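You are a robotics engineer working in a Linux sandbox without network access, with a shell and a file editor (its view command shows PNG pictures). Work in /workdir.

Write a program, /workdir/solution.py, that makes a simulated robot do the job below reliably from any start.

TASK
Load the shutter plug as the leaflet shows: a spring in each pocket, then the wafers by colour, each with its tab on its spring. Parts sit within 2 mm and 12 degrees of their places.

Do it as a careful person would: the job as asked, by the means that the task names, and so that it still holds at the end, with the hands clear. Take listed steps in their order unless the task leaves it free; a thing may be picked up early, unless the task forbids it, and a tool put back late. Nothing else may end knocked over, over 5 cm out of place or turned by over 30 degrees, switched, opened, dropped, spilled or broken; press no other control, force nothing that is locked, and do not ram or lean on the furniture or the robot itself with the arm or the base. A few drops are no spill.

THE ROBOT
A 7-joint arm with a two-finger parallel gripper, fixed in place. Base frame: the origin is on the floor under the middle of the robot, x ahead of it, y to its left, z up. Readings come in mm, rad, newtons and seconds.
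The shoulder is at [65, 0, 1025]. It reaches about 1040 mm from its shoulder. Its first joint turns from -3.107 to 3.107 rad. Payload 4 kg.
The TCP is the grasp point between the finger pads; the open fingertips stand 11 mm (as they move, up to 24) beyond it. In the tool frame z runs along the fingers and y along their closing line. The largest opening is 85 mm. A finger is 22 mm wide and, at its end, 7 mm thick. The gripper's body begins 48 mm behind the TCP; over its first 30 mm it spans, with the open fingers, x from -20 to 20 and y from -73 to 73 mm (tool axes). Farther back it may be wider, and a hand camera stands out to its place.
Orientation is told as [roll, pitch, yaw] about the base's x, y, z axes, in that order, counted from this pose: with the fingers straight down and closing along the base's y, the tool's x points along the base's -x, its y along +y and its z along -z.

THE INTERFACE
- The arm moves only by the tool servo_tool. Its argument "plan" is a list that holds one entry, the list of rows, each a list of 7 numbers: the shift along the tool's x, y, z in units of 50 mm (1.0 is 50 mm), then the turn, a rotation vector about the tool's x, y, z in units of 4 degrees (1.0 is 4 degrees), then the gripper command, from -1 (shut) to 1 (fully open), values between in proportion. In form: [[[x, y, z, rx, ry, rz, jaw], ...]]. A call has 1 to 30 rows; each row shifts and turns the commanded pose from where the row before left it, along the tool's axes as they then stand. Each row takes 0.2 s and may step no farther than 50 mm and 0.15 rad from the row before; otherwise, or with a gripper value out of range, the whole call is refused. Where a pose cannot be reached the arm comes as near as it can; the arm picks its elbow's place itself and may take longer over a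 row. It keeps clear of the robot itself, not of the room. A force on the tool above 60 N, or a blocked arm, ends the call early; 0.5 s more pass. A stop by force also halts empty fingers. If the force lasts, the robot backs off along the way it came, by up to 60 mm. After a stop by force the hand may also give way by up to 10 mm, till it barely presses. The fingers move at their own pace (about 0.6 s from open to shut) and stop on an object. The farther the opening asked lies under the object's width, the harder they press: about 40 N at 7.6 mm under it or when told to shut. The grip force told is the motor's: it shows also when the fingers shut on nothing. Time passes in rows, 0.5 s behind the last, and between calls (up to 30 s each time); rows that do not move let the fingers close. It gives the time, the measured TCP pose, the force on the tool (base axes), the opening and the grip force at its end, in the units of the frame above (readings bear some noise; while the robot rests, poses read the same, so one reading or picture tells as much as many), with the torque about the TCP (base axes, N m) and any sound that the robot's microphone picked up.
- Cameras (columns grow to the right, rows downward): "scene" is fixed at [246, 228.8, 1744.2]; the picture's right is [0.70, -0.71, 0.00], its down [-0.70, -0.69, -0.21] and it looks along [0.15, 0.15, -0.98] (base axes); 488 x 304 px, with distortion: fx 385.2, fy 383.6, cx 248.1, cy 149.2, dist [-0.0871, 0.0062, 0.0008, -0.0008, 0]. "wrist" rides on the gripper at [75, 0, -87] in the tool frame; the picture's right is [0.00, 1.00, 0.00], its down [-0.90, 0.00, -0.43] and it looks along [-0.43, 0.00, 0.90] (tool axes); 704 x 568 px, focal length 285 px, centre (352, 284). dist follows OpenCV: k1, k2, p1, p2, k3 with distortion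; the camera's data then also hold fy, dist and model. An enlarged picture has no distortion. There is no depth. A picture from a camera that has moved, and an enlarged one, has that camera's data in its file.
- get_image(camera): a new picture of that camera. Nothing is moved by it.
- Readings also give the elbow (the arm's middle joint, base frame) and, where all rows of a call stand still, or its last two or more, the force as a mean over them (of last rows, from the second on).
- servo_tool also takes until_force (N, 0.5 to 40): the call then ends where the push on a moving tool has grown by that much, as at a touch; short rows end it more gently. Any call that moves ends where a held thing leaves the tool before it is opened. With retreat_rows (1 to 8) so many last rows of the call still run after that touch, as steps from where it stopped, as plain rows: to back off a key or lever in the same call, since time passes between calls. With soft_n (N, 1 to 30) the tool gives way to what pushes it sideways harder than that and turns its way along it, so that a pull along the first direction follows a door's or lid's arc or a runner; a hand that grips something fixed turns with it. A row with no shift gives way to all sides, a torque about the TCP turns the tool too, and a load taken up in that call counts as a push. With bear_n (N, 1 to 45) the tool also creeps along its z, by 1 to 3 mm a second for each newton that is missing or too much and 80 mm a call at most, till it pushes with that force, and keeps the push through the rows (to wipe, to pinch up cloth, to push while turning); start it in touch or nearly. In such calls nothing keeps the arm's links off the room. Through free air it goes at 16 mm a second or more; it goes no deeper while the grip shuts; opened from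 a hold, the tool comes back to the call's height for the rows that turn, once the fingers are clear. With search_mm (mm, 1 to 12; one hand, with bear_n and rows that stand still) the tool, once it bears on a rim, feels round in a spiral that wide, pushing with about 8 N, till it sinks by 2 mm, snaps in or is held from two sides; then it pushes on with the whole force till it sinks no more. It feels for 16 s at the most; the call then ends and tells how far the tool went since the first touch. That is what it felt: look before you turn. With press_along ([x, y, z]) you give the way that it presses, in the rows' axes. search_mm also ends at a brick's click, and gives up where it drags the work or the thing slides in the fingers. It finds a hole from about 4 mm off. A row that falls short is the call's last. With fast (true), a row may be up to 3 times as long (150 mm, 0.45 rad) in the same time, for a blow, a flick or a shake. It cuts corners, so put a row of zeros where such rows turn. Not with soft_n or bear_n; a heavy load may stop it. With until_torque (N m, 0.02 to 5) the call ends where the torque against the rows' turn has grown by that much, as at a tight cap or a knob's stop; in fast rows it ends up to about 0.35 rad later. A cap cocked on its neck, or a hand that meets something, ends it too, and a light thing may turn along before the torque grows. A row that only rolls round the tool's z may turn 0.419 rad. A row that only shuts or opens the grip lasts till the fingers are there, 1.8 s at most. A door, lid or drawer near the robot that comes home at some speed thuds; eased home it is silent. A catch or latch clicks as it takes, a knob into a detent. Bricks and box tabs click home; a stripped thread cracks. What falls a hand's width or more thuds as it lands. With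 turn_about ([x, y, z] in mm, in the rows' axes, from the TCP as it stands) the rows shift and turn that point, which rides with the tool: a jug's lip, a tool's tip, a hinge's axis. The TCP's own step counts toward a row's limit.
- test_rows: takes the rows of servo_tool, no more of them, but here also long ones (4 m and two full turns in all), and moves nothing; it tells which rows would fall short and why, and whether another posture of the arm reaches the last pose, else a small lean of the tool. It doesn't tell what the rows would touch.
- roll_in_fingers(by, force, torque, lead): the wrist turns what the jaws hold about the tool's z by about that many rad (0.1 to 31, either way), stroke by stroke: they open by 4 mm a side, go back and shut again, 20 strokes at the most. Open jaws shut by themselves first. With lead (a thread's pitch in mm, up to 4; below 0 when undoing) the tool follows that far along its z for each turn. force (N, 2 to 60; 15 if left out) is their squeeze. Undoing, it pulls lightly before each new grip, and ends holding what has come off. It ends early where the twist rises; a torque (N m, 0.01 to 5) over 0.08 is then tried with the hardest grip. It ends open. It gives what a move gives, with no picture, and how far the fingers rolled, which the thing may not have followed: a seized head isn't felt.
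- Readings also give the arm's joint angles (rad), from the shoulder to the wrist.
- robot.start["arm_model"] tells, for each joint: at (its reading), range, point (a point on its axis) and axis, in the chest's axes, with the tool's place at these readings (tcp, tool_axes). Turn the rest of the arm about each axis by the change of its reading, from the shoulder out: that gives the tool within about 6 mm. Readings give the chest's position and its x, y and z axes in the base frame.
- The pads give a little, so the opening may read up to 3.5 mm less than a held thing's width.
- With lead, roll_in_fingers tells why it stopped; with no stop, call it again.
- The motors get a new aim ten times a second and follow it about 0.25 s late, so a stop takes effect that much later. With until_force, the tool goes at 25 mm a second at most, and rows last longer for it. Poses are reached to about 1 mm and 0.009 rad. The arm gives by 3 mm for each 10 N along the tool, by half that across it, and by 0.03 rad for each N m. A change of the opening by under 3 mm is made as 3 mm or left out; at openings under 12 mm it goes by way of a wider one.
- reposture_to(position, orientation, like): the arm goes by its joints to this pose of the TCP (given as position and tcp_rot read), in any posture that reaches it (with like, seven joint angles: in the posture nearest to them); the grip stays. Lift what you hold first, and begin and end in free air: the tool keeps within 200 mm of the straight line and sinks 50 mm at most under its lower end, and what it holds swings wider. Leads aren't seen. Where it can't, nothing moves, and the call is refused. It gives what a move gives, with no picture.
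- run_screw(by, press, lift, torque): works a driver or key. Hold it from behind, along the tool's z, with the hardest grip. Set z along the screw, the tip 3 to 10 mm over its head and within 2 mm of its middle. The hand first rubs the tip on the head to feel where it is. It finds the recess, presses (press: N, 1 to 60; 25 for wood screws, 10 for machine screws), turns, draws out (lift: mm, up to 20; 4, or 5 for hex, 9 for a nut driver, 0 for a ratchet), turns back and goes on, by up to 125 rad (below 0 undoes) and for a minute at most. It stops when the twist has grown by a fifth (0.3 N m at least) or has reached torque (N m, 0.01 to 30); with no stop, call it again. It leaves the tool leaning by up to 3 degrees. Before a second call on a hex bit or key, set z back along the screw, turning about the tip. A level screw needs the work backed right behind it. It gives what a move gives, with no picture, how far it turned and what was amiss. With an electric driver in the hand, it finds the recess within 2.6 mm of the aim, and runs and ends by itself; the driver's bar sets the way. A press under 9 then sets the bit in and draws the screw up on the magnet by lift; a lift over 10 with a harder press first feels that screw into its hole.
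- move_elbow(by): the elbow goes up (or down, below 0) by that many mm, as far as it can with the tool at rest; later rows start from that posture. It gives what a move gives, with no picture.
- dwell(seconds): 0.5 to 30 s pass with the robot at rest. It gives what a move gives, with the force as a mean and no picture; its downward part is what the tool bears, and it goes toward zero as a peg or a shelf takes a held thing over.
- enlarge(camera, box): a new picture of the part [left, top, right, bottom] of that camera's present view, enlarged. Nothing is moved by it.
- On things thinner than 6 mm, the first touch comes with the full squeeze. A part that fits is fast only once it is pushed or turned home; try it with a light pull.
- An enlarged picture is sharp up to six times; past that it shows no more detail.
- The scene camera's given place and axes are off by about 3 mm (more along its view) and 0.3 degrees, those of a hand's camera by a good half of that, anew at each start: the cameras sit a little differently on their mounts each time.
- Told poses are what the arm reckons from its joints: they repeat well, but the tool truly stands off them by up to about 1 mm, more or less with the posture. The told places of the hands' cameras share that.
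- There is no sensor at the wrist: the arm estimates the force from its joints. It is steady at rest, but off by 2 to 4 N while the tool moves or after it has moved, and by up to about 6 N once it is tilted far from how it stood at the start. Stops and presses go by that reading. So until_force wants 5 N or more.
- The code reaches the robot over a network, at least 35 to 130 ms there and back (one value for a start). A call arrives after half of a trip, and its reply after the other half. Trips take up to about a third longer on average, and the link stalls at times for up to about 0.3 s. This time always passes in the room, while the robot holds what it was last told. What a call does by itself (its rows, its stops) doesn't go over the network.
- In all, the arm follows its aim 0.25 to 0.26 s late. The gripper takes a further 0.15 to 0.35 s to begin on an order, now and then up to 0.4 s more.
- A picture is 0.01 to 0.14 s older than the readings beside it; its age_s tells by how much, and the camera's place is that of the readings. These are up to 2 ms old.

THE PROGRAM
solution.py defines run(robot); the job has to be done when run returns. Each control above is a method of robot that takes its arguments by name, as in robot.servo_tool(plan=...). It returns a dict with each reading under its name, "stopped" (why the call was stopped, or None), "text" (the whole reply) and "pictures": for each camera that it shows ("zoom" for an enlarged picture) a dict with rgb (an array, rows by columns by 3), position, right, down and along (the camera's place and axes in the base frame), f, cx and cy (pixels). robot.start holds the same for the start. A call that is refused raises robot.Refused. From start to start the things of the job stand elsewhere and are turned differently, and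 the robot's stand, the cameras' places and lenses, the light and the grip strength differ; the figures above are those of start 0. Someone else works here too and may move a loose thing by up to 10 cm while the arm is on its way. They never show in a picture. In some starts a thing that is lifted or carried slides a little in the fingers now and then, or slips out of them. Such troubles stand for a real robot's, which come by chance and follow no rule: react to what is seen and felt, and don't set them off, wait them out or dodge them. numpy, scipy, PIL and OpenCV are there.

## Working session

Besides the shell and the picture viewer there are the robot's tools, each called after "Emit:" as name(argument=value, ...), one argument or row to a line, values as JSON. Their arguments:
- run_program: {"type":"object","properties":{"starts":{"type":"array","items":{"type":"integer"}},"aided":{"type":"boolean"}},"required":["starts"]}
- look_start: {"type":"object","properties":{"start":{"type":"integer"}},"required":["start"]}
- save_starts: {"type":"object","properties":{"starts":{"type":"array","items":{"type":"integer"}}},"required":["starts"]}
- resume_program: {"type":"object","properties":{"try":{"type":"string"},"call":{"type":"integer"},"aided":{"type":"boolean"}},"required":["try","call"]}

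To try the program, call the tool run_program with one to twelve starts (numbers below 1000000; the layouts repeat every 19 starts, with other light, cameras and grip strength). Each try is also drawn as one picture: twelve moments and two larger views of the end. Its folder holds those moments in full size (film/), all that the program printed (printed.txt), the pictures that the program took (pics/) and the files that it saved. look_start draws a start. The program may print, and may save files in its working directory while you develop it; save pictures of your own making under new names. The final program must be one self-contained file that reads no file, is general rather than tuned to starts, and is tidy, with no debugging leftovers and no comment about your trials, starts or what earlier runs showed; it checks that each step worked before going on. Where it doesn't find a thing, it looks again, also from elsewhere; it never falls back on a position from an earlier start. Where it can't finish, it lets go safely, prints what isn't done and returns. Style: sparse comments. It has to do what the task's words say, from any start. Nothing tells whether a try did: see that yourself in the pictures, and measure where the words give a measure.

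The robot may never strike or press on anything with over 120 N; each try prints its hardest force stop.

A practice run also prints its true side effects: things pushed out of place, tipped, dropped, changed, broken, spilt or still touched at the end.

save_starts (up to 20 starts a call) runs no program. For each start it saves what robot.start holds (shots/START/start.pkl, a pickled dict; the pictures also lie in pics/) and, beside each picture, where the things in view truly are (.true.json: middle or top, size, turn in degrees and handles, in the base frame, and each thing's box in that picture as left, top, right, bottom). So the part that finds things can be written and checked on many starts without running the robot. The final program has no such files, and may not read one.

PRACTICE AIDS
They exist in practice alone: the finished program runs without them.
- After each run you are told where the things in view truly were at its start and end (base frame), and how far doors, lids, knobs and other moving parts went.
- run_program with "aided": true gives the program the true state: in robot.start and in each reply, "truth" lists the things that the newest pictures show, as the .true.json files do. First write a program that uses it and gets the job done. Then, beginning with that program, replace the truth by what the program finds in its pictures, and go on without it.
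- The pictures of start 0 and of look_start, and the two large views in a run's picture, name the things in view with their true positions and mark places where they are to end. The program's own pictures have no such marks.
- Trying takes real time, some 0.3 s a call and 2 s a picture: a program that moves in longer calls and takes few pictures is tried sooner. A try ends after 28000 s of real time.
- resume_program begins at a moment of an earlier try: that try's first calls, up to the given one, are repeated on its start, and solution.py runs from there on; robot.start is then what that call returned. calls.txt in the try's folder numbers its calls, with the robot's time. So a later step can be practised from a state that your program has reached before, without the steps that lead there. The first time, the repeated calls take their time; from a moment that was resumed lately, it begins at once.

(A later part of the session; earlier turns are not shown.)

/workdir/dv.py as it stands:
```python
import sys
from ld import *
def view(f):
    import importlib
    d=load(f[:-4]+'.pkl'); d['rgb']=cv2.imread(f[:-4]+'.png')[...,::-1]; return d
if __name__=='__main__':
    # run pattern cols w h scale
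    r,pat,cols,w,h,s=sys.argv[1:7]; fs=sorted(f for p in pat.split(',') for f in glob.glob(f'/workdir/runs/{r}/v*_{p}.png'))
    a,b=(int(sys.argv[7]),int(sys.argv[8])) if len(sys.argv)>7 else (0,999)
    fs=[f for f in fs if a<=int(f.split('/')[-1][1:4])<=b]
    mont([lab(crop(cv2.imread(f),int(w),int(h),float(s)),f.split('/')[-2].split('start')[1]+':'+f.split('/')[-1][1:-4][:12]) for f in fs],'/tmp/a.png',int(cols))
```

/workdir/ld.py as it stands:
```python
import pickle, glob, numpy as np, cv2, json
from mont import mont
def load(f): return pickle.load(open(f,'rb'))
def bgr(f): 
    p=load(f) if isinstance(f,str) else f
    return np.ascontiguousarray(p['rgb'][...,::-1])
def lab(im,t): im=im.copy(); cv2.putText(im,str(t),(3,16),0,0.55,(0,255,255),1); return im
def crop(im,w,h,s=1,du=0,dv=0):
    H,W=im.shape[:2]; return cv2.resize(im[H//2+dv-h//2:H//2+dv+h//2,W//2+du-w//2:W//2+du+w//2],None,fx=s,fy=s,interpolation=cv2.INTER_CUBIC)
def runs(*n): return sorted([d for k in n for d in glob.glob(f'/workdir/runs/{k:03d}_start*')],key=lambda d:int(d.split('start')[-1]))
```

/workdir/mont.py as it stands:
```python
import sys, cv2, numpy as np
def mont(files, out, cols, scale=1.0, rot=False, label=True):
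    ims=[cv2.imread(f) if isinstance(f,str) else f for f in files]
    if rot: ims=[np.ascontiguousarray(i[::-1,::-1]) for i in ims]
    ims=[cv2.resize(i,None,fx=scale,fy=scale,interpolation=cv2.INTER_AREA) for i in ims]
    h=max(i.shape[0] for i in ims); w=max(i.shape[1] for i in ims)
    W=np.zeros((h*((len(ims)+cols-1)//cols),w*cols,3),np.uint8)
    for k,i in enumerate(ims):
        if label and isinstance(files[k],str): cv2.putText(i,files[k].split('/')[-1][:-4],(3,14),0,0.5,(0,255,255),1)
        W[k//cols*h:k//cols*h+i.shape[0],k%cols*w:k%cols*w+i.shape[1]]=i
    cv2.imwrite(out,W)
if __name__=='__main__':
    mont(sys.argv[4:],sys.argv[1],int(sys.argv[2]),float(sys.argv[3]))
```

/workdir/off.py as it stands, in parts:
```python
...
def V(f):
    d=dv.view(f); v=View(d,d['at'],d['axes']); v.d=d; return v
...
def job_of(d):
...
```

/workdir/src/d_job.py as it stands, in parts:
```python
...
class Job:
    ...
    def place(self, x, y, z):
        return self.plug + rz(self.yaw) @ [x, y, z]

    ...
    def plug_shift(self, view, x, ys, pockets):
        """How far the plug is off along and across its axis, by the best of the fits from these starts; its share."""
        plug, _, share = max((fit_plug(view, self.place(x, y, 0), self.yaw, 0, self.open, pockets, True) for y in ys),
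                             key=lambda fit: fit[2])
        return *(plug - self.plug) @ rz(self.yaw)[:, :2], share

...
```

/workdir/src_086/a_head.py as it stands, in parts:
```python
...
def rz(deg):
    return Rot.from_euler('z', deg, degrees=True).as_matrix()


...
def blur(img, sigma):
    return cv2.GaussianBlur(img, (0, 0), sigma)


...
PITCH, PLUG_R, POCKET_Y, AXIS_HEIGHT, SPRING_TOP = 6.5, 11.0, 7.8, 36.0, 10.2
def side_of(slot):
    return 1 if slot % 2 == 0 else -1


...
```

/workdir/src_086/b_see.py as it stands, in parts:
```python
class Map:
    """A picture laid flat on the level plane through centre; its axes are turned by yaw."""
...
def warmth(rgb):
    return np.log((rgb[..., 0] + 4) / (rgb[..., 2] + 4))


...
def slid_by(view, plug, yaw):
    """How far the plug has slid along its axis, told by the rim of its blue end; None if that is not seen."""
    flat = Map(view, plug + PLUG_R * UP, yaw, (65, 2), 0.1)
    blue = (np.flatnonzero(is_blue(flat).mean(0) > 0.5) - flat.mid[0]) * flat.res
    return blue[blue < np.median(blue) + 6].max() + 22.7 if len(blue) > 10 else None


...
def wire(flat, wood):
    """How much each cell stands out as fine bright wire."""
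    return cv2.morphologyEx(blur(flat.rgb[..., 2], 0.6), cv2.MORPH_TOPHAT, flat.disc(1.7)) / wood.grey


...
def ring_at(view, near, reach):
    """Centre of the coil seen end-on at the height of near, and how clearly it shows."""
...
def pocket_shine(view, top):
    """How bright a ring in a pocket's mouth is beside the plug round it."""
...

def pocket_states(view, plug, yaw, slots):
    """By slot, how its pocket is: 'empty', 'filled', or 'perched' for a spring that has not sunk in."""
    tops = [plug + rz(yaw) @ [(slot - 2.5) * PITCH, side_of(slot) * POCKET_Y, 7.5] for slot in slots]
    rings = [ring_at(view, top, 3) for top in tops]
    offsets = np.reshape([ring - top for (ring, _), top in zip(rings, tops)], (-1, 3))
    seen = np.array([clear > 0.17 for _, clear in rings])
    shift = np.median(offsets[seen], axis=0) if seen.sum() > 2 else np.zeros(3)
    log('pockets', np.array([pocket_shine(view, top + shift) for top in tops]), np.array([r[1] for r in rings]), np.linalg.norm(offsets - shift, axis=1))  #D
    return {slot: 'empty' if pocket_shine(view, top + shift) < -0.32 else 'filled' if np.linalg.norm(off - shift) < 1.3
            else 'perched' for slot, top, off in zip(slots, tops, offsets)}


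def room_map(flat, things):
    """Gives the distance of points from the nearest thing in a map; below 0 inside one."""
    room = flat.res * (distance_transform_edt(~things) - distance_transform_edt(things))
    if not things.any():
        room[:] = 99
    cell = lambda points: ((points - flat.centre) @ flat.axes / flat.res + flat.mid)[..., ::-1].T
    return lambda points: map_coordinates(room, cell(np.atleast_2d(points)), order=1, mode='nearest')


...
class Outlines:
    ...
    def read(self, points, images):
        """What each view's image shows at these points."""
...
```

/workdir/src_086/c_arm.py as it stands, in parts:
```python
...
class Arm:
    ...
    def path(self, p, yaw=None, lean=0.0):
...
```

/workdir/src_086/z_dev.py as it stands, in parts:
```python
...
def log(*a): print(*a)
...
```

View /tmp/m.png

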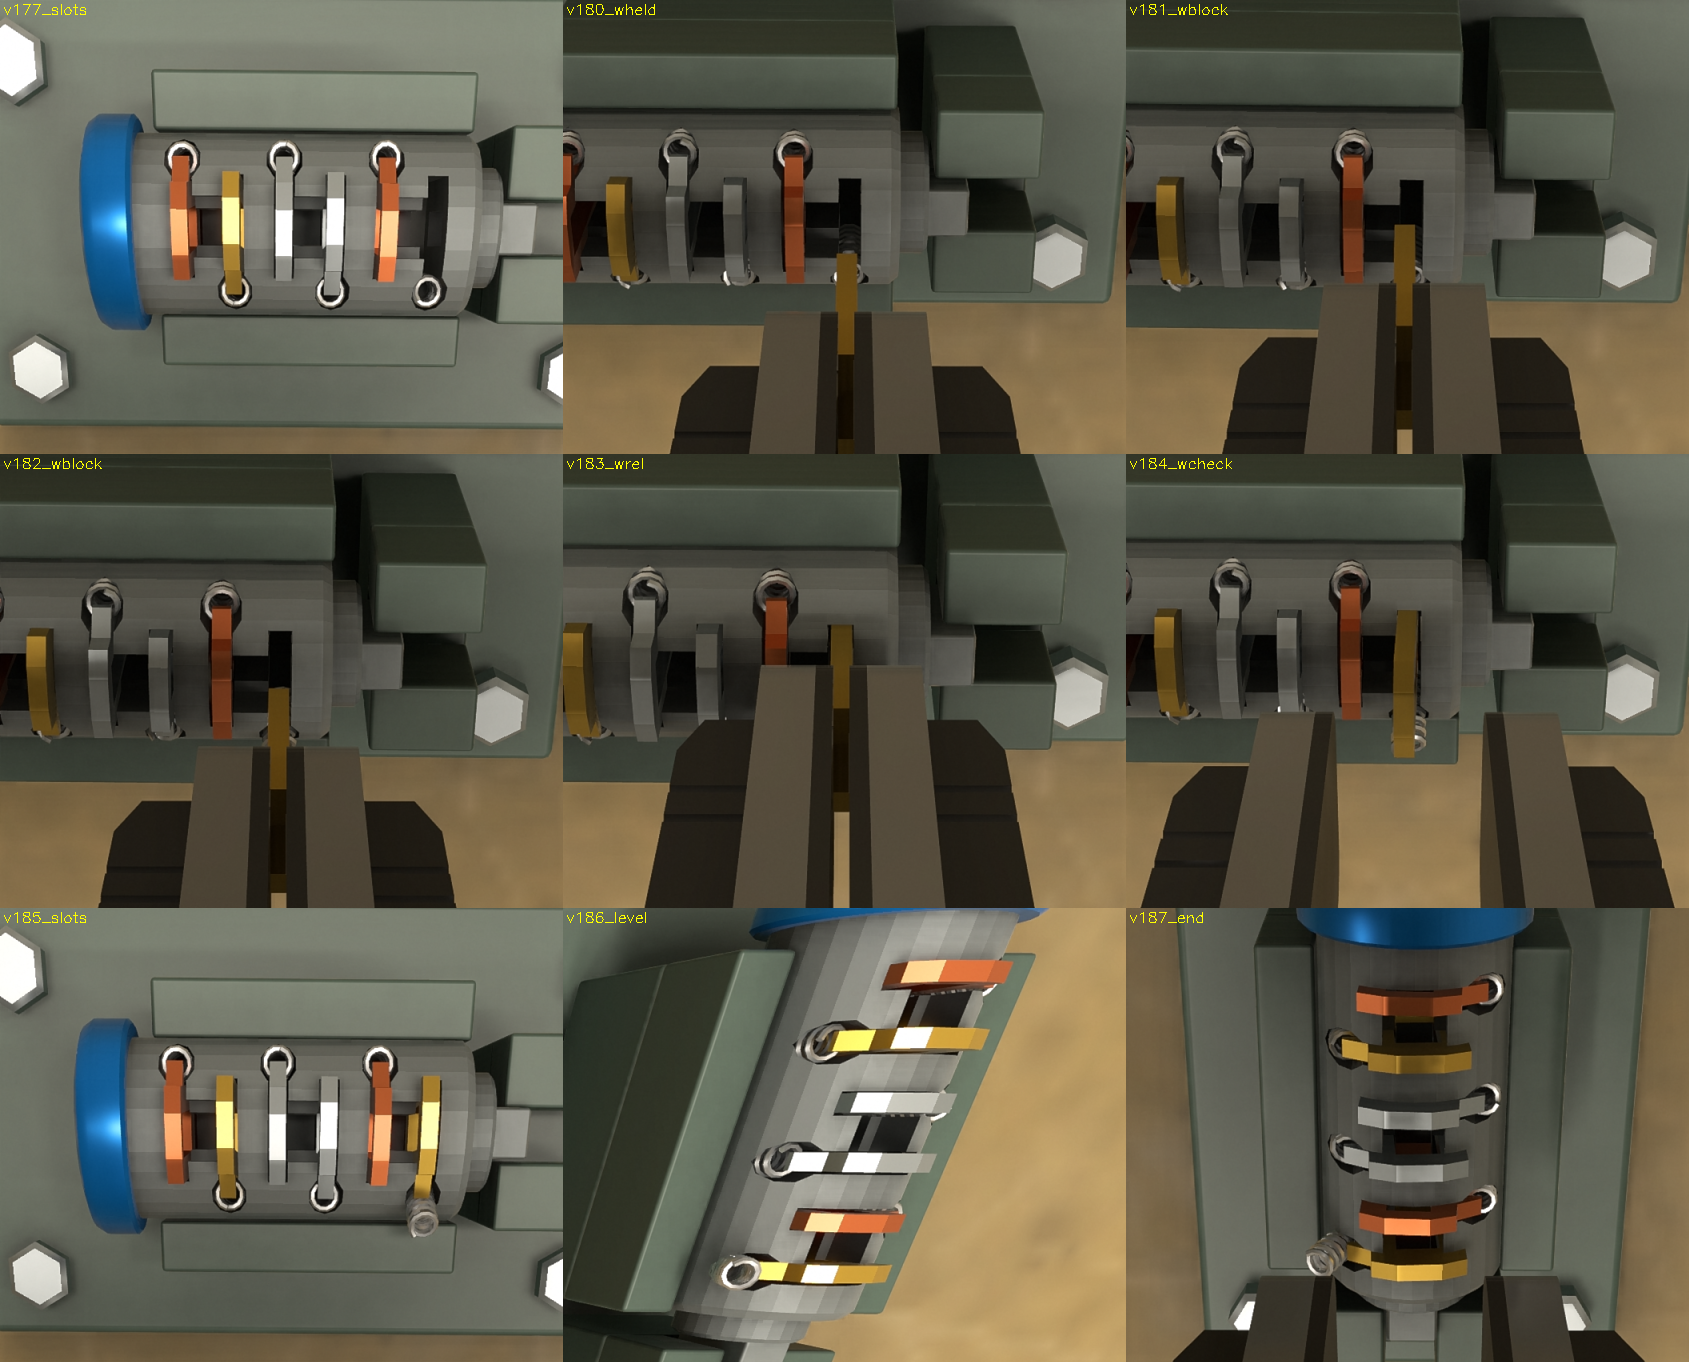

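```bash
cd /workdir && ls runs | sed 's/_start.*//' | uniq -c | tr '\n' ' '; echo; ls runs/*/v*_slots.png | wc -l; cat src/x_end.py; cat src/z_dev.py; cat build.sh; nproc; python3 - <<'E'
import glob,re
n=0;b=[]
for f in sorted(glob.glob('runs/*/log.txt')):
    L=open(f).read().split('\n')
    for i,l in enumerate(L):
        if l.startswith('blocked at') and any('wblock' in m for m in L[i:i+8]):
            b.append((f.split('/')[1],l))
        n+= 'wheld' in l
print(n,len(b))
for x in b[-45:]: print(x)
E
```

```text
      1 001       1 003       1 004      10 005       1 006       1 007       1 008       1 009       1 010       1 011       1 012       1 013       1 014       1 015       3 016       8 017       1 018       1 019       2 020       2 021       2 022       4 023       6 024       2 025       8 026       4 027      12 028       6 029       8 030       6 031       6 032       4 033       4 034       4 035      12 036       3 037       2 038       6 039       6 040       1 041      12 042       1 043       1 044       1 045      12 046      12 050      12 051       1 052       1 053       1 054       1 055       1 056      12 057       6 058      12 059      12 060       1 061       1 062       1 063       1 064       1 065      12 066      12 067      12 068      12 069      12 070       1 071       1 072       1 073       1 074       1 075       4 076       8 077       8 078      12 079      12 080      12 081       1 082       1 083       8 084       8 085      12 086 
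1041


def work(self):
    a = self.arm
    self.repeat(self.get_bearings)
    spot = self.place(16, -44, -36)
    for rep in range(3):
      for squeeze, press in product((3.5, 7, 12), (0, 2)):
        a.unwind()
        found = self.sight_wafer(np.append(spot[:2], self.bench + 15), 25, CODE)
        if not found:
            self.search_for(patches, 16, TILES); self.survey(spot)
            spot = min(self.spots, key=lambda s: np.linalg.norm(s - spot)); continue
        things, body, turn = found
        spot = body.mean(0)
        yaw = bearing(turn[:, 1]) + 90
        if abs(wrap(yaw - self.yaw + 90)) > 90: yaw += 180
        depth, tips, width = self.grip_from_above(things, body, yaw, -2 if rep != 1 else 2, False)
        phase = 'grip'
        try:
            self.reach_round(body, tips, width, yaw)
            if press: a.shift(0, 0, press)
            a.grip(22 - squeeze)
            gap, f, cf = a.gap, a.reply['grasp_force'], a.reply['contact_force']
            tag('gripped'); a.look(spot, 118)
            phase = 'lift'
            a.shift(0, 0, -8)
            tag('lifted'); a.look(a.at([0, 0, TIP]), 118)
            phase = 'carry'
            self.set_down(self.place(16, -60, -36), self.held, self.yaw - 90)
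            spot = self.place(16, -60, -36)
            log('RESULT', squeeze, press, 'ok', gap, f, cf, depth)
        except Missed as m:
            log('RESULT', squeeze, press, 'lost in', phase, gap, f, cf, depth, str(m)[:30])
            a.read(a.reply, sync=True); a.rise(a.p[2] + 25)
Job.work = work


import sys, pickle, traceback, time
_tag = ['v']; _n = [0]
def tag(t, n=1): _tag[:] = [t] * n + ['v']
def log(*a): print(*a)
_zoom, _look, _run = Arm.zoom, Arm.look, run
def _look2(self, *a, **k):
    v = _look(self, *a, **k); _n[0] += 1
    name = _tag.pop(0) if _tag[0] != 'v' else sys._getframe(1).f_code.co_name
    name = f'v{_n[0]:03d}_{name}'
    cv2.imwrite(name + '.png', v.rgb[..., ::-1].astype(np.uint8))
    pickle.dump(dict(f=v.f[0], cx=v.c[0] + .5, cy=v.c[1] + .5, at=v.at, axes=v.axes, p=self.p, R=self.R, mount=self.mount, gap=self.gap), open(name + '.pkl', 'wb'))
    print(f'      [{name} t={self.reply["t"]}]')
    return v
Arm.look = _look2
_read = Arm.read
def _read2(self, reply, sync=False):
    _read(self, reply, sync)
    if reply['stopped']: print('   STOP', reply['t'], reply['stopped'], reply['position'], reply['finger_gap'])
Arm.read = _read2
def run(robot):
    out = sys.stdout; sys.stdout = open('log.txt', 'w', buffering=1); np.set_printoptions(suppress=True, precision=2, linewidth=200, legacy='1.25')
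    t0 = time.time()
    try: _run(robot)
    except Exception: traceback.print_exc(file=sys.stdout); out.write('CRASH\n')
    print('real time', time.time() - t0); sys.stdout = out
#!/bin/bash
cd /workdir
if [ "$1" = final ]; then cat src/a_head.py src/b_see.py src/c_arm.py src/d_job.py | grep -v '#D$' > solution.py
else cat src/a_head.py src/b_see.py src/c_arm.py src/d_job.py $1 src/z_dev.py > solution.py; fi
python3 -m py_compile solution.py && wc -l solution.py
2
761 125
('057_start160', 'blocked at [-10.05   0.77   7.81]')
('057_start160', 'blocked at [3.19 0.56 8.1 ]')
('057_start161', 'blocked at [-16.04  -0.12   6.1 ]')
('057_start164', 'blocked at [-3.21  0.06  6.23]')
('057_start165', 'blocked at [-15.29  -0.06  10.01]')
('057_start166', 'blocked at [-9.85  1.46  7.93]')
('078_start167', 'blocked at [-15.6   -0.52   8.71]')
('078_start167', 'blocked at [-16.31   0.33   7.91]')
('078_start167', 'blocked at [-10.33   0.5   10.32]')
('078_start170', 'blocked at [ 9.36 -0.67  8.2 ]')
('078_start172', 'blocked at [-10.64   1.24  10.01]')
('078_start2007', 'blocked at [-15.64  -0.11  10.3 ]')
('078_start2007', 'blocked at [-15.45   0.27  10.2 ]')
('080_start3000', 'blocked at [-10.24   0.87   7.8 ]')
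('080_start3000', 'blocked at [ 9.99 -0.51 10.1 ]')
('080_start3000', 'blocked at [16.01  1.31  4.4 ]')
('080_start4000', 'blocked at [-9.44  0.68  8.27]')
('080_start4000', 'blocked at [3.38 1.12 7.9 ]')
('080_start4000', 'blocked at [16.63  0.63  8.27]')
('080_start4000', 'blocked at [16.62  0.81  8.1 ]')
('080_start4000', 'blocked at [16.91  0.98  8.18]')
('080_start4000', 'blocked at [16.07  1.34  8.5 ]')
('080_start4000', 'blocked at [17.06  0.53 11.09]')
('080_start4006', 'blocked at [ 2.72  0.5  10.48]')
('080_start4009', 'blocked at [-9.28  0.4   8.01]')
('081_start5001', 'blocked at [10.39  0.42 10.21]')
('081_start5001', 'blocked at [16.56  0.72  8.1 ]')
('081_start5005', 'blocked at [-9.57  0.9   8.1 ]')
('081_start5005', 'blocked at [3.11 1.16 7.9 ]')
('081_start5008', 'blocked at [3.61 0.56 7.88]')
('081_start5010', 'blocked at [-9.87  0.99  7.88]')
('081_start5010', 'blocked at [-10.04   0.28   7.77]')
('081_start5010', 'blocked at [-9.64  1.46  8.39]')
('081_start5011', 'blocked at [ 2.65  0.11 10.3 ]')
('086_start6001', 'blocked at [15.69  1.67  9.68]')
('086_start6001', 'blocked at [16.08  0.41  4.8 ]')
('086_start6004', 'blocked at [-15.88   0.49   9.78]')
('086_start6004', 'blocked at [-15.6   -0.24  10.2 ]')
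('086_start6004', 'blocked at [-16.26   0.61   4.3 ]')
('086_start6004', 'blocked at [3.12 0.62 6.89]')
('086_start6004', 'blocked at [3.04 0.33 7.18]')
('086_start6005', 'blocked at [-9.57  0.58  8.21]')
('086_start6006', 'blocked at [-10.13   0.71   7.71]')
('086_start6007', 'blocked at [3.11 0.67 7.9 ]')
('086_start6011', 'blocked at [15.74  1.05  8.2 ]')
```

```bash
cd /workdir && cat > t_seated.py <<'E'
from off import *
import pickle
from multiprocessing import Pool
def one(d):
    out=[]
    try: j=job_of(d)
    except Exception as e: return out
    L=j.log
    for i,l in enumerate(L):
        m=re.search(r'\[(v\d+_slots) ',l)
        if not m: continue
        t=[x for x in L[i:i+16] if x.startswith('tabs')]
        if not t: continue
        states=eval(t[0][5:])
        seated=[s for s in range(6) if states[s]]
        if len(seated) not in (3,6) and '6001' not in d: continue
        v=V(f'{d}/{m.group(1)}.png')
        if abs(v.f[0]-285*704/160)>20: continue
        j.open=[s for s in range(6) if s not in seated] or [5]
        slid=slid_by(v,j.plug,j.yaw)
        if slid is None: continue
        x,y,share=j.plug_shift(v,slid,np.arange(-3,3.1,0.6),range(6))
        plug=j.place(x,y,0) if share>.4 else j.place(slid,0,0)
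        tops=[plug+rz(j.yaw)@[(s-2.5)*PITCH,side_of(s)*POCKET_Y,7.5] for s in range(6)]
        rings=[ring_at(v,t,3) for t in tops]
        offs=np.array([r-t for (r,_),t in zip(rings,tops)]); seen=np.array([c>.17 for _,c in rings])
        shift=np.median(offs[seen],0) if seen.sum()>2 else np.zeros(3)
        for s in seated:
            flat=Map(v,tops[s]+shift,j.yaw,8,0.15); w=wire(flat,j.wood).clip(0,.2)
            q=(flat.points-flat.centre)@rz(j.yaw)
            out.append((d[5:],m.group(1),s,pocket_shine(v,tops[s]+shift),rings[s][1],np.linalg.norm(offs[s]-shift),share,seen.sum(),
              w[(abs(q[...,0])<2)&(abs(q[...,1]*side_of(s)-3.6)<.9)].mean()))
    return out
if __name__=='__main__':
    ds=[d for d in sorted(glob.glob('runs/*')) if d[5:8]>='057' and glob.glob(d+'/*_slots.png')]
    with Pool(2) as p: R=sum(p.map(one,ds),[])
    pickle.dump(R,open('/tmp/seated.pkl','wb')); print(len(R))
    for k,name,sg in ((3,'shine',1),(5,'off',-1),(8,'wire',-1)):
        print(name)
        for r in sorted(R,key=lambda r:sg*r[k])[:14]: print('  ',r[:3],np.array(r[3:]))
E
time python3 t_seated.py
```

```text
565
shine
   ('086_start6009', 'v068_slots', 1) [-0.15  0.04  0.29  0.95  3.    0.04]
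   ('083_start5009', 'v120_slots', 4) [-0.14  0.01  0.45  0.78  0.    0.03]
   ('086_start6003', 'v090_slots', 4) [-0.13  0.05  0.61  0.86  0.    0.01]
   ('086_start6001', 'v177_slots', 4) [-0.12  0.01  0.16  0.9   1.    0.  ]
   ('080_start4008', 'v058_slots', 0) [-0.12 -0.02  0.18  0.91  3.    0.03]
   ('078_start2007', 'v522_slots', 4) [-0.12 -0.01  0.51  0.76  0.    0.02]
   ('078_start168', 'v150_slots', 4) [-0.12 -0.01  0.58  0.87  0.    0.02]
   ('057_start166', 'v063_slots', 1) [-0.11 -0.08  0.58  0.93  3.    0.  ]
   ('081_start5001', 'v074_slots', 4) [-0.11  0.06  0.33  0.79  0.    0.02]
   ('057_start160', 'v116_slots', 4) [-0.11  0.09  0.41  0.95  0.    0.01]
   ('081_start5004', 'v072_slots', 4) [-0.11 -0.08  0.4   0.76  0.    0.03]
   ('057_start164', 'v116_slots', 4) [-0.11 -0.03  0.29  0.78  0.    0.02]
   ('057_start166', 'v081_slots', 1) [-0.11 -0.    0.18  0.82  0.    0.03]
   ('057_start160', 'v119_slots', 4) [-0.11  0.09  0.41  0.95  0.    0.01]
off
   ('057_start163', 'v053_slots', 0) [-0.08 -0.01  0.97  0.98  3.    0.01]
   ('086_start6007', 'v055_slots', 1) [ 0.19 -0.02  0.89  0.84  3.    0.03]
   ('057_start164', 'v093_slots', 0) [0.16 0.16 0.89 0.86 3.   0.01]
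   ('078_start172', 'v103_slots', 0) [0.05 0.01 0.88 0.94 3.   0.01]
   ('081_start5001', 'v054_slots', 2) [ 0.15 -0.07  0.87  0.89  3.    0.  ]
   ('081_start5001', 'v054_slots', 0) [-0.02 -0.04  0.87  0.89  3.    0.  ]
   ('086_start6007', 'v055_slots', 0) [ 0.02 -0.05  0.85  0.84  3.    0.01]
   ('057_start165', 'v055_slots', 0) [0.05 0.13 0.84 0.95 3.   0.  ]
   ('081_start5007', 'v055_slots', 1) [ 0.03 -0.06  0.82  0.91  3.    0.  ]
   ('078_start169', 'v081_slots', 0) [ 0.01 -0.    0.82  0.85  3.    0.02]
   ('081_start5008', 'v052_slots', 2) [ 0.16 -0.06  0.8   0.91  3.    0.01]
   ('086_start6002', 'v147_slots', 0) [0.15 0.02 0.8  0.92 3.   0.01]
   ('057_start156', 'v058_slots', 2) [ 0.16 -0.06  0.79  0.91  3.    0.  ]
   ('081_start5000', 'v054_slots', 2) [ 0.16 -0.07  0.79  0.89  3.    0.  ]
wire
   ('086_start6001', 'v185_slots', 5) [-0.07  0.07  0.74  0.81  0.    0.11]
   ('080_start4003', 'v073_slots', 1) [0.06 0.03 0.18 0.89 3.   0.07]
   ('057_start159', 'v055_slots', 1) [-0.03  0.14  0.43  0.92  3.    0.07]
   ('086_start6011', 'v054_slots', 1) [0.18 0.04 0.36 0.95 3.   0.05]
   ('086_start6002', 'v147_slots', 1) [0.14 0.06 0.11 0.92 3.   0.05]
   ('057_start156', 'v058_slots', 1) [ 0.11 -0.05  0.25  0.91  3.    0.05]
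   ('057_start165', 'v055_slots', 1) [0.12 0.15 0.33 0.95 3.   0.05]
   ('081_start5004', 'v054_slots', 0) [0.08 0.01 0.18 0.88 3.   0.05]
   ('086_start6004', 'v055_slots', 1) [0.1  0.12 0.4  0.98 3.   0.05]
   ('078_start2007', 'v267_slots', 1) [ 0.08 -0.02  0.57  0.99  3.    0.05]
   ('078_start2007', 'v282_slots', 1) [ 0.1  -0.02  0.57  0.99  3.    0.04]
   ('086_start6005', 'v059_slots', 1) [-0.05 -0.12  0.34  0.93  3.    0.04]
   ('057_start160', 'v116_slots', 0) [0.11 0.01 0.25 0.95 0.   0.04]
   ('080_start4008', 'v058_slots', 2) [ 0.16 -0.13  0.24  0.91  3.    0.04]
real	0m30.602s
user	0m56.858s
sys	0m0.570s
```

```bash
cd /workdir && cat > t_seated.py <<'E'
from off import *
import pickle
from multiprocessing import Pool
def spring_beside(view, plug, yaw, slot, wood):
    flat = Map(view, plug + rz(yaw) @ [(slot - 2.5) * PITCH, side_of(slot) * (POCKET_Y + 2.5), 7.5], yaw, (9, 3.3), 0.15)
    fine = wire(flat, wood).clip(0, 0.2)
    fine = (fine - np.median(fine, axis=1, keepdims=True)).clip(0)
    away = flat.away(flat.centre - 2.5 * side_of(slot) * rz(yaw)[:, 1])
    return blur(np.float32(fine * (away > 3)), 1 / flat.res)[away < 5.5].max()
def one(d):
    out=[]
    try: j=job_of(d)
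    except Exception as e: return out
    L=j.log
    for i,l in enumerate(L):
        m=re.search(r'\[(v\d+_slots) ',l)
        if not m: continue
        t=[x for x in L[i:i+16] if x.startswith('tabs')]
        if not t: continue
        states=eval(t[0][5:])
        seated=[s for s in range(6) if states[s]]
        if not seated: continue
        v=V(f'{d}/{m.group(1)}.png')
        if abs(v.f[0]-285*704/160)>20: continue
        j.open=[s for s in range(6) if s not in seated] or [5]
        slid=slid_by(v,j.plug,j.yaw)
        if slid is None: continue
        x,y,share=j.plug_shift(v,slid,np.arange(-3,3.1,0.6),range(6))
        plug=j.place(x,y,0) if share>.4 else j.place(slid,0,0)
        for s in seated:
            out.append((d[5:],m.group(1),s,spring_beside(v,plug,j.yaw,s,j.wood),pocket_shine(v,plug+rz(j.yaw)@[(s-2.5)*PITCH,side_of(s)*POCKET_Y,7.5]),share))
    return out
if __name__=='__main__':
    ds=[d for d in sorted(glob.glob('runs/*')) if d[5:8]>='057' and glob.glob(d+'/*_slots.png')]
    with Pool(2) as p: R=sum(p.map(one,ds),[])
    pickle.dump(R,open('/tmp/seated.pkl','wb')); print(len(R))
    for k,name,sg in ((3,'wire',-1),(4,'shine',1)):
        print(name)
        for r in sorted(R,key=lambda r:sg*r[k])[:16]: print('  ',r[:3],np.array(r[3:])*[100,1,1])
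E
time python3 t_seated.py
```

```text
1336
wire
   ('086_start6001', 'v185_slots', 5) [ 8.54 -0.07  0.81]
   ('057_start158', 'v065_slots', 0) [ 5.84 -0.09  0.82]
   ('080_start4003', 'v061_slots', 0) [ 5.7  -0.07  0.8 ]
   ('057_start161', 'v096_slots', 0) [ 5.69 -0.03  0.61]
   ('057_start161', 'v090_slots', 0) [ 5.61 -0.02  0.77]
   ('057_start164', 'v053_slots', 0) [5.58 0.06 0.86]
   ('057_start164', 'v110_slots', 0) [5.58 0.09 0.85]
   ('057_start164', 'v093_slots', 0) [5.56 0.06 0.86]
   ('086_start6010', 'v053_slots', 0) [5.55 0.07 0.85]
   ('057_start166', 'v069_slots', 0) [ 5.54 -0.04  0.9 ]
   ('057_start164', 'v070_slots', 0) [5.53 0.08 0.86]
   ('057_start164', 'v042_slots', 0) [5.52 0.08 0.87]
   ('057_start158', 'v071_slots', 0) [ 5.5  -0.09  0.79]
   ('080_start4005', 'v072_slots', 0) [5.48 0.09 0.79]
   ('057_start166', 'v075_slots', 0) [ 5.48 -0.08  0.9 ]
   ('081_start5007', 'v117_slots', 0) [ 5.46 -0.06  0.88]
shine
   ('083_start5009', 'v102_slots', 4) [ 1.22 -0.15  0.89]
   ('078_start2007', 'v352_slots', 4) [ 1.26 -0.15  0.97]
   ('078_start2007', 'v467_slots', 4) [ 0.97 -0.14  0.96]
   ('080_start4010', 'v130_slots', 4) [ 1.07 -0.14  0.92]
   ('083_start5009', 'v109_slots', 4) [ 1.08 -0.14  0.89]
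   ('080_start4010', 'v086_slots', 4) [ 1.17 -0.14  0.93]
   ('080_start4010', 'v146_slots', 4) [ 0.97 -0.14  0.93]
   ('083_start5009', 'v120_slots', 4) [ 1.18 -0.14  0.78]
   ('086_start6009', 'v062_slots', 1) [ 0.77 -0.14  0.93]
   ('080_start4010', 'v091_slots', 4) [ 1.08 -0.14  0.93]
   ('078_start2007', 'v494_slots', 4) [ 1.13 -0.13  0.99]
   ('078_start2007', 'v505_slots', 4) [ 1.2  -0.13  0.97]
   ('080_start4010', 'v138_slots', 4) [ 0.98 -0.13  0.93]
   ('057_start159', 'v068_slots', 4) [ 1.13 -0.13  0.87]
   ('086_start6003', 'v090_slots', 4) [ 1.14 -0.13  0.86]
   ('057_start162', 'v066_slots', 4) [ 0.99 -0.13  0.9 ]
real	1m14.199s
user	2m22.221s
sys	0m0.747s
```

```bash
cd /workdir && python3 - <<'E'
s=open('t_seated.py').read()
s=s.replace("return blur(np.float32(fine * (away > 3)), 1 / flat.res)[away < 5.5].max()","return blur(np.float32(fine * (away > 3) * (warmth(flat.rgb) > -0.25)), 1 / flat.res)[away < 5].max()")
open('t_seated.py','w').write(s)
E
time python3 t_seated.py | head -18
```

```text
1336
wire
   ('086_start6001', 'v185_slots', 5) [ 8.54 -0.07  0.81]
   ('057_start158', 'v065_slots', 0) [ 5.44 -0.09  0.82]
   ('057_start164', 'v053_slots', 0) [5.43 0.06 0.86]
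   ('057_start164', 'v042_slots', 0) [5.37 0.08 0.87]
   ('057_start164', 'v093_slots', 0) [5.35 0.06 0.86]
   ('057_start164', 'v070_slots', 0) [5.29 0.08 0.86]
   ('057_start161', 'v096_slots', 0) [ 5.27 -0.03  0.61]
   ('057_start166', 'v069_slots', 0) [ 5.18 -0.04  0.9 ]
   ('057_start166', 'v075_slots', 0) [ 5.13 -0.08  0.9 ]
   ('057_start164', 'v048_slots', 0) [5.13 0.02 0.86]
   ('080_start4003', 'v061_slots', 0) [ 5.11 -0.07  0.8 ]
   ('057_start164', 'v116_slots', 0) [5.1  0.14 0.78]
   ('057_start164', 'v110_slots', 0) [5.1  0.09 0.85]
   ('086_start6005', 'v065_slots', 0) [ 5.09 -0.03  0.91]
   ('086_start6010', 'v053_slots', 0) [5.07 0.07 0.85]
   ('057_start164', 'v103_slots', 0) [5.06 0.06 0.86]
real	1m12.966s
user	2m20.032s
sys	0m0.675s
```

```bash
cd /workdir && python3 - <<'E'
import pickle,numpy as np
R=pickle.load(open('/tmp/seated.pkl','rb'))
for s in range(6):
    r=sorted([x for x in R if x[2]==s],key=lambda x:-x[3])[:4]; print(s,[(x[0],x[1],round(100*float(x[3]),1)) for x in r])
E
python3 mont.py /tmp/m.png 2 1.0 runs/057_start158/v065_slots.png runs/057_start164/v053_slots.png
```

```text
0 [('057_start158', 'v065_slots', 5.4), ('057_start164', 'v053_slots', 5.4), ('057_start164', 'v042_slots', 5.4), ('057_start164', 'v093_slots', 5.4)]
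1 [('080_start4003', 'v067_slots', 1.7), ('078_start171', 'v134_slots', 1.6), ('078_start171', 'v088_slots', 1.6), ('086_start6005', 'v065_slots', 1.5)]
2 [('081_start5004', 'v072_slots', 1.4), ('057_start160', 'v107_slots', 1.3), ('057_start160', 'v125_slots', 1.3), ('081_start5005', 'v098_slots', 1.2)]
3 [('080_start4003', 'v079_slots', 1.6), ('080_start4003', 'v085_slots', 1.6), ('086_start6008', 'v074_slots', 1.6), ('057_start160', 'v116_slots', 1.5)]
4 [('081_start5001', 'v074_slots', 1.4), ('081_start5003', 'v086_slots', 1.4), ('057_start164', 'v116_slots', 1.4), ('078_start2007', 'v522_slots', 1.4)]
5 [('086_start6001', 'v185_slots', 8.5), ('057_start155', 'v086_slots', 2.6), ('057_start160', 'v116_slots', 2.5), ('086_start6003', 'v090_slots', 2.5)]
```

View /tmp/m.png

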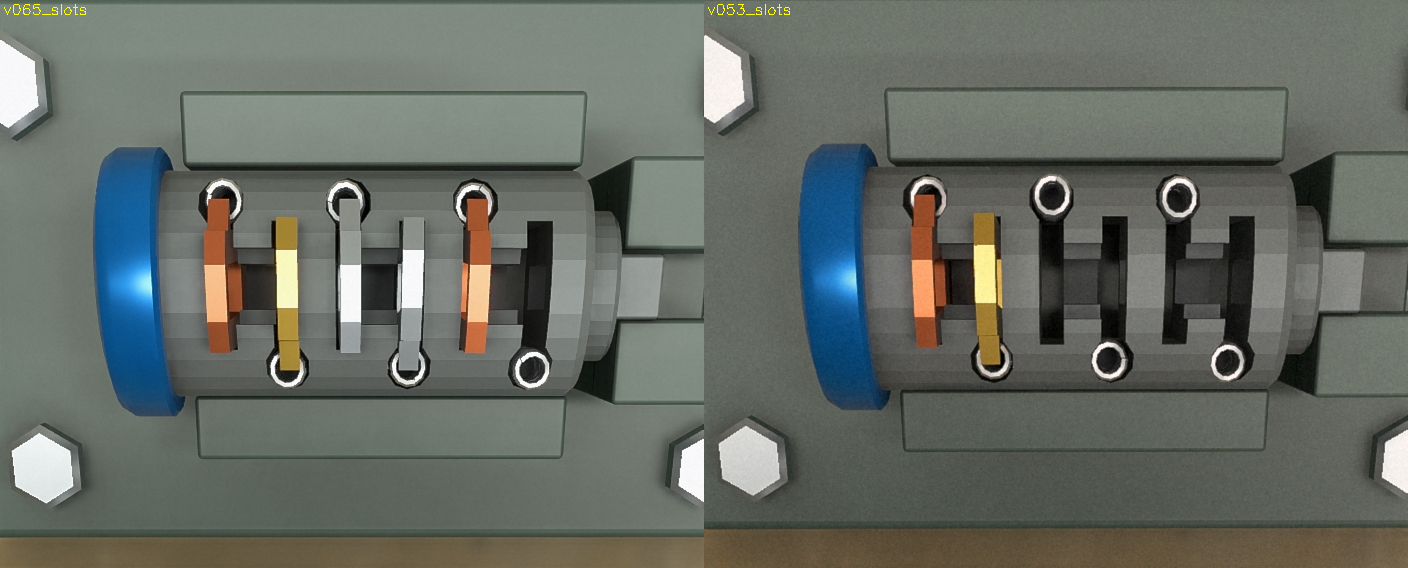

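```bash
cd /workdir && cat > /tmp/t.py <<'E'
import sys; sys.path.insert(0,'/workdir')
from off import *
import mont
ims=[]
for d,n,s in (('runs/057_start158','v065_slots',0),('runs/057_start164','v053_slots',0),('runs/086_start6001','v185_slots',5),('runs/057_start155','v086_slots',5)):
    j=job_of(d); v=V(f'{d}/{n}.png'); j.open=[5]
    slid=slid_by(v,j.plug,j.yaw); x,y,share=j.plug_shift(v,slid,np.arange(-3,3.1,0.6),range(6)); plug=j.place(x,y,0)
    flat = Map(v, plug + rz(j.yaw) @ [(s - 2.5) * PITCH, side_of(s) * (POCKET_Y + 2.5), 7.5], j.yaw, (9, 3.3), 0.15)
    fine=wire(flat,j.wood).clip(0,.2); f2=(fine-np.median(fine,axis=1,keepdims=True)).clip(0)
    f3=cv2.morphologyEx(fine,cv2.MORPH_TOPHAT,np.ones((1,25)))
    g=lambda a: np.uint8(np.dstack([a*1270]*3))
    ims+=[np.uint8(flat.rgb[...,::-1]),g(fine),g(f2),g(f3)]
mont.mont([cv2.resize(i,None,fx=3.3,fy=3.3) for i in ims],'/tmp/m.png',4)
E
python3 /tmp/t.py
```

```text
(no output)
```

View /tmp/m.png

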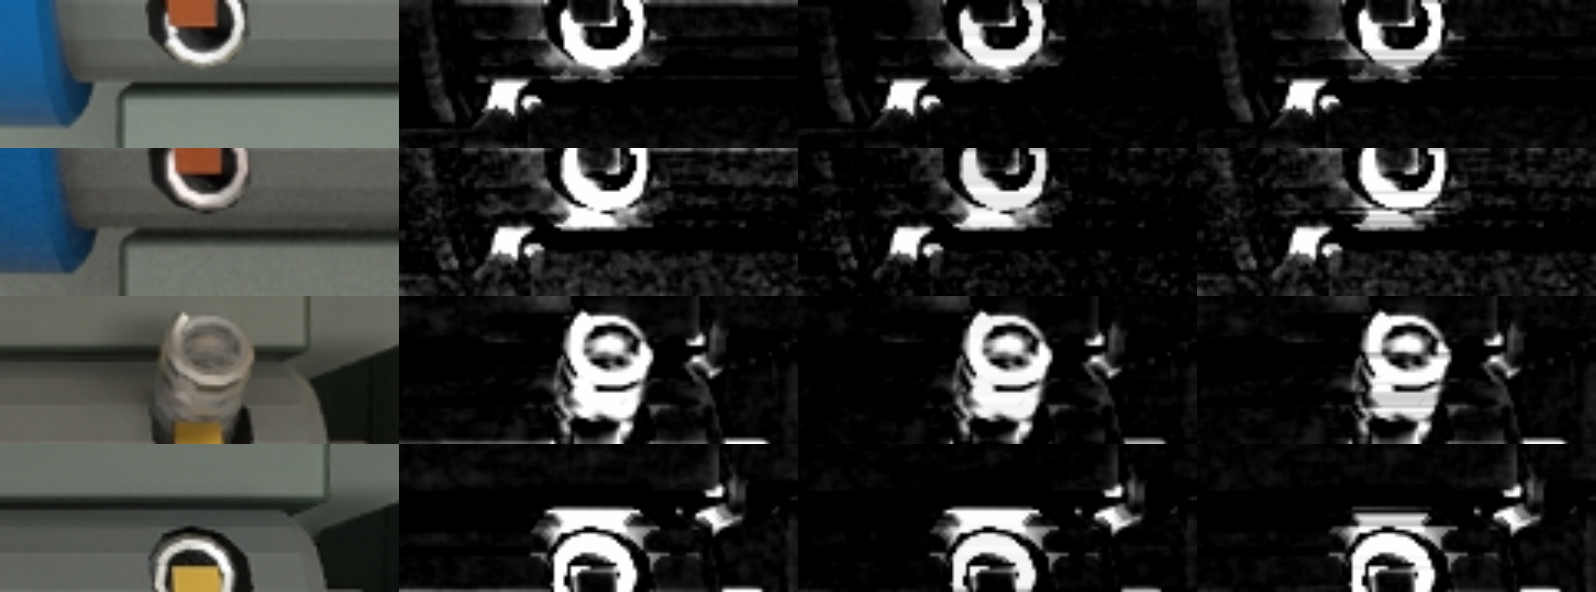

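```bash
cd /workdir && python3 - <<'E'
s=open('t_seated.py').read()
a=s.index('def spring_beside'); b=s.index('def one')
s=s[:a]+'''def spring_beside(view, plug, yaw, slot, wood):
    flat = Map(view, plug + rz(yaw) @ [(slot - 2.5) * PITCH, side_of(slot) * POCKET_Y, 7.5], yaw, 6, 0.15)
    x, y, _ = np.moveaxis((flat.points - flat.centre) @ rz(yaw) * side_of(slot), -1, 0)
    beside = (np.hypot(x, y) > 3.2) & (y > -1) & ((abs(x) < 2.5) | (y < 2.2))
    return blur(wire(flat, wood).clip(0, 0.2) * beside, 1 / flat.res).max()
'''+s[b:]
open('t_seated.py','w').write(s)
E
time python3 t_seated.py | head -18
```

```text
1336
wire
   ('086_start6001', 'v185_slots', 5) [ 8.41 -0.07  0.81]
   ('057_start160', 'v116_slots', 5) [3.33 0.06 0.95]
   ('057_start160', 'v122_slots', 5) [3.03 0.06 0.91]
   ('057_start160', 'v110_slots', 5) [3.   0.08 0.93]
   ('057_start160', 'v125_slots', 5) [2.97 0.06 0.93]
   ('081_start5004', 'v060_slots', 2) [2.95 0.2  0.86]
   ('057_start160', 'v107_slots', 5) [2.95 0.06 0.93]
   ('081_start5004', 'v060_slots', 3) [2.95 0.2  0.86]
   ('057_start160', 'v113_slots', 5) [2.87 0.06 0.96]
   ('081_start5004', 'v054_slots', 1) [ 2.87 -0.02  0.88]
   ('081_start5004', 'v048_slots', 0) [2.86 0.15 0.91]
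   ('081_start5004', 'v072_slots', 3) [2.85 0.18 0.76]
   ('081_start5004', 'v072_slots', 1) [ 2.84 -0.    0.76]
   ('081_start5004', 'v066_slots', 3) [2.8  0.2  0.81]
   ('081_start5004', 'v066_slots', 1) [2.79 0.03 0.81]
   ('081_start5004', 'v054_slots', 2) [2.78 0.19 0.88]
real	1m13.738s
user	2m21.883s
sys	0m0.605s
```

```bash
cd /workdir && python3 - <<'E'
s=open('src/b_see.py').read()
a=s.index('def pocket_states'); b=s.index('def room_map')
s=s[:a]+'''def wire_beside(view, top, outward, wood):
    """How much wire shows just outside a pocket's mouth; outward is the yaw at which y points away from the slot."""
    flat = Map(view, top, outward, 6, 0.15)
    x, y, _ = np.moveaxis((flat.points - top) @ rz(outward), -1, 0)
    beside = (np.hypot(x, y) > 3.2) & (y > -1) & ((abs(x) < 2.5) | (y < 2.2))
    return blur(wire(flat, wood).clip(0, 0.2) * beside, 1 / flat.res).max()


def pocket_states(view, plug, yaw, slots, wood):
    """By slot, how its pocket is: 'empty', 'filled', or 'perched' for a spring that has not sunk in."""
    tops = [plug + rz(yaw) @ [(slot - 2.5) * PITCH, side_of(slot) * POCKET_Y, 7.5] for slot in slots]
    rings = [ring_at(view, top, 3) for top in tops]
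    offsets = np.reshape([ring - top for (ring, _), top in zip(rings, tops)], (-1, 3))
    seen = np.array([clear > 0.17 for _, clear in rings])
    shift = np.median(offsets[seen], axis=0) if seen.sum() > 2 else np.zeros(3)
    states = {}
    for slot, top, off in zip(slots, tops, offsets):
        sunk = np.linalg.norm(off - shift) < 1.3 and wire_beside(view, top, yaw + 180 * slot, wood) < 0.052
        states[slot] = 'empty' if pocket_shine(view, top + shift) < -0.32 else 'filled' if sunk else 'perched'
    log('pockets', np.array([pocket_shine(view, top + shift) for top in tops]), np.array([r[1] for r in rings]), np.linalg.norm(offsets - shift, axis=1), 100 * np.array([wire_beside(view, top, yaw + 180 * slot, wood) for slot, top in zip(slots, tops)]))  #D
    return states


'''+s[b:]
open('src/b_see.py','w').write(s)
E
cat > t_seated.py <<'E'
from off import *
import off, pickle
from multiprocessing import Pool
def one(d):
    out=[]
    try: j=job_of(d)
    except Exception as e: return out
    L=j.log
    for i,l in enumerate(L):
        m=re.search(r'\[(v\d+_(slots|check)) ',l)
        if not m: continue
        t=[x for x in L[i:i+16] if x.startswith('tabs')]
        seated=[]
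        if m.group(2)=='slots':
            if not t: continue
            states=eval(t[0][5:])
            seated=[s for s in range(6) if states[s]]
        v=V(f'{d}/{m.group(1)}.png')
        if abs(v.f[0]-285*704/160)>20: continue
        j.open=[s for s in range(6) if s not in seated]
        slid=slid_by(v,j.plug,j.yaw)
        if slid is None: continue
        x,y,share=j.plug_shift(v,slid,np.arange(-3,3.1,0.6),range(6))
        plug=j.place(x,y,0) if share>.4 else j.place(slid,0,0)
        rec=[]
        off.log=lambda *a: rec.append(a)
        st=pocket_states(v,plug,j.yaw,range(6),j.wood)
        _,shine,clear,o,w=rec[-1]
        for s in range(6):
            out.append((d[5:],m.group(1),s,s in seated,st[s],shine[s],o[s],w[s],share))
    return out
if __name__=='__main__':
    ds=[d for d in sorted(glob.glob('runs/*')) if d[5:8]>='057' and glob.glob(d+'/*_slots.png')]
    with Pool(2) as p: R=sum(p.map(one,ds),[])
    pickle.dump(R,open('/tmp/seated.pkl','wb')); print(len(R))
    for r in R:
        if r[4]=='perched' or r[4]=='empty' and 'slots' in r[1]: print(r[:5],np.array(r[5:]))
    for kind in ('slots','check'):
        F=[r for r in R if r[4]=='filled' and kind in r[1]]
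        print(kind,len(F),np.sort([r[6] for r in F])[-8:],np.sort([r[7] for r in F])[-8:],np.sort([r[5] for r in F])[:8])
E
time python3 t_seated.py
```

```text
5082
('086_start6001', 'v185_slots', 5, True, 'perched') [-0.08  0.74  8.39  0.81]
slots 2687 [0.88 0.88 0.89 0.89 0.91 0.94 0.96 0.97] [2.97 3.03 3.05 3.19 3.23 3.23 3.24 3.29] [-0.16 -0.15 -0.15 -0.15 -0.15 -0.15 -0.14 -0.14]
check 1199 [0.75 0.75 0.76 0.76 0.77 0.78 0.8  0.96] [2.77 2.77 2.84 2.92 2.92 2.94 2.95 3.08] [-0.05 -0.03 -0.01 -0.01 -0.    0.    0.02  0.02]
real	3m20.753s
user	6m29.058s
sys	0m0.879s
```

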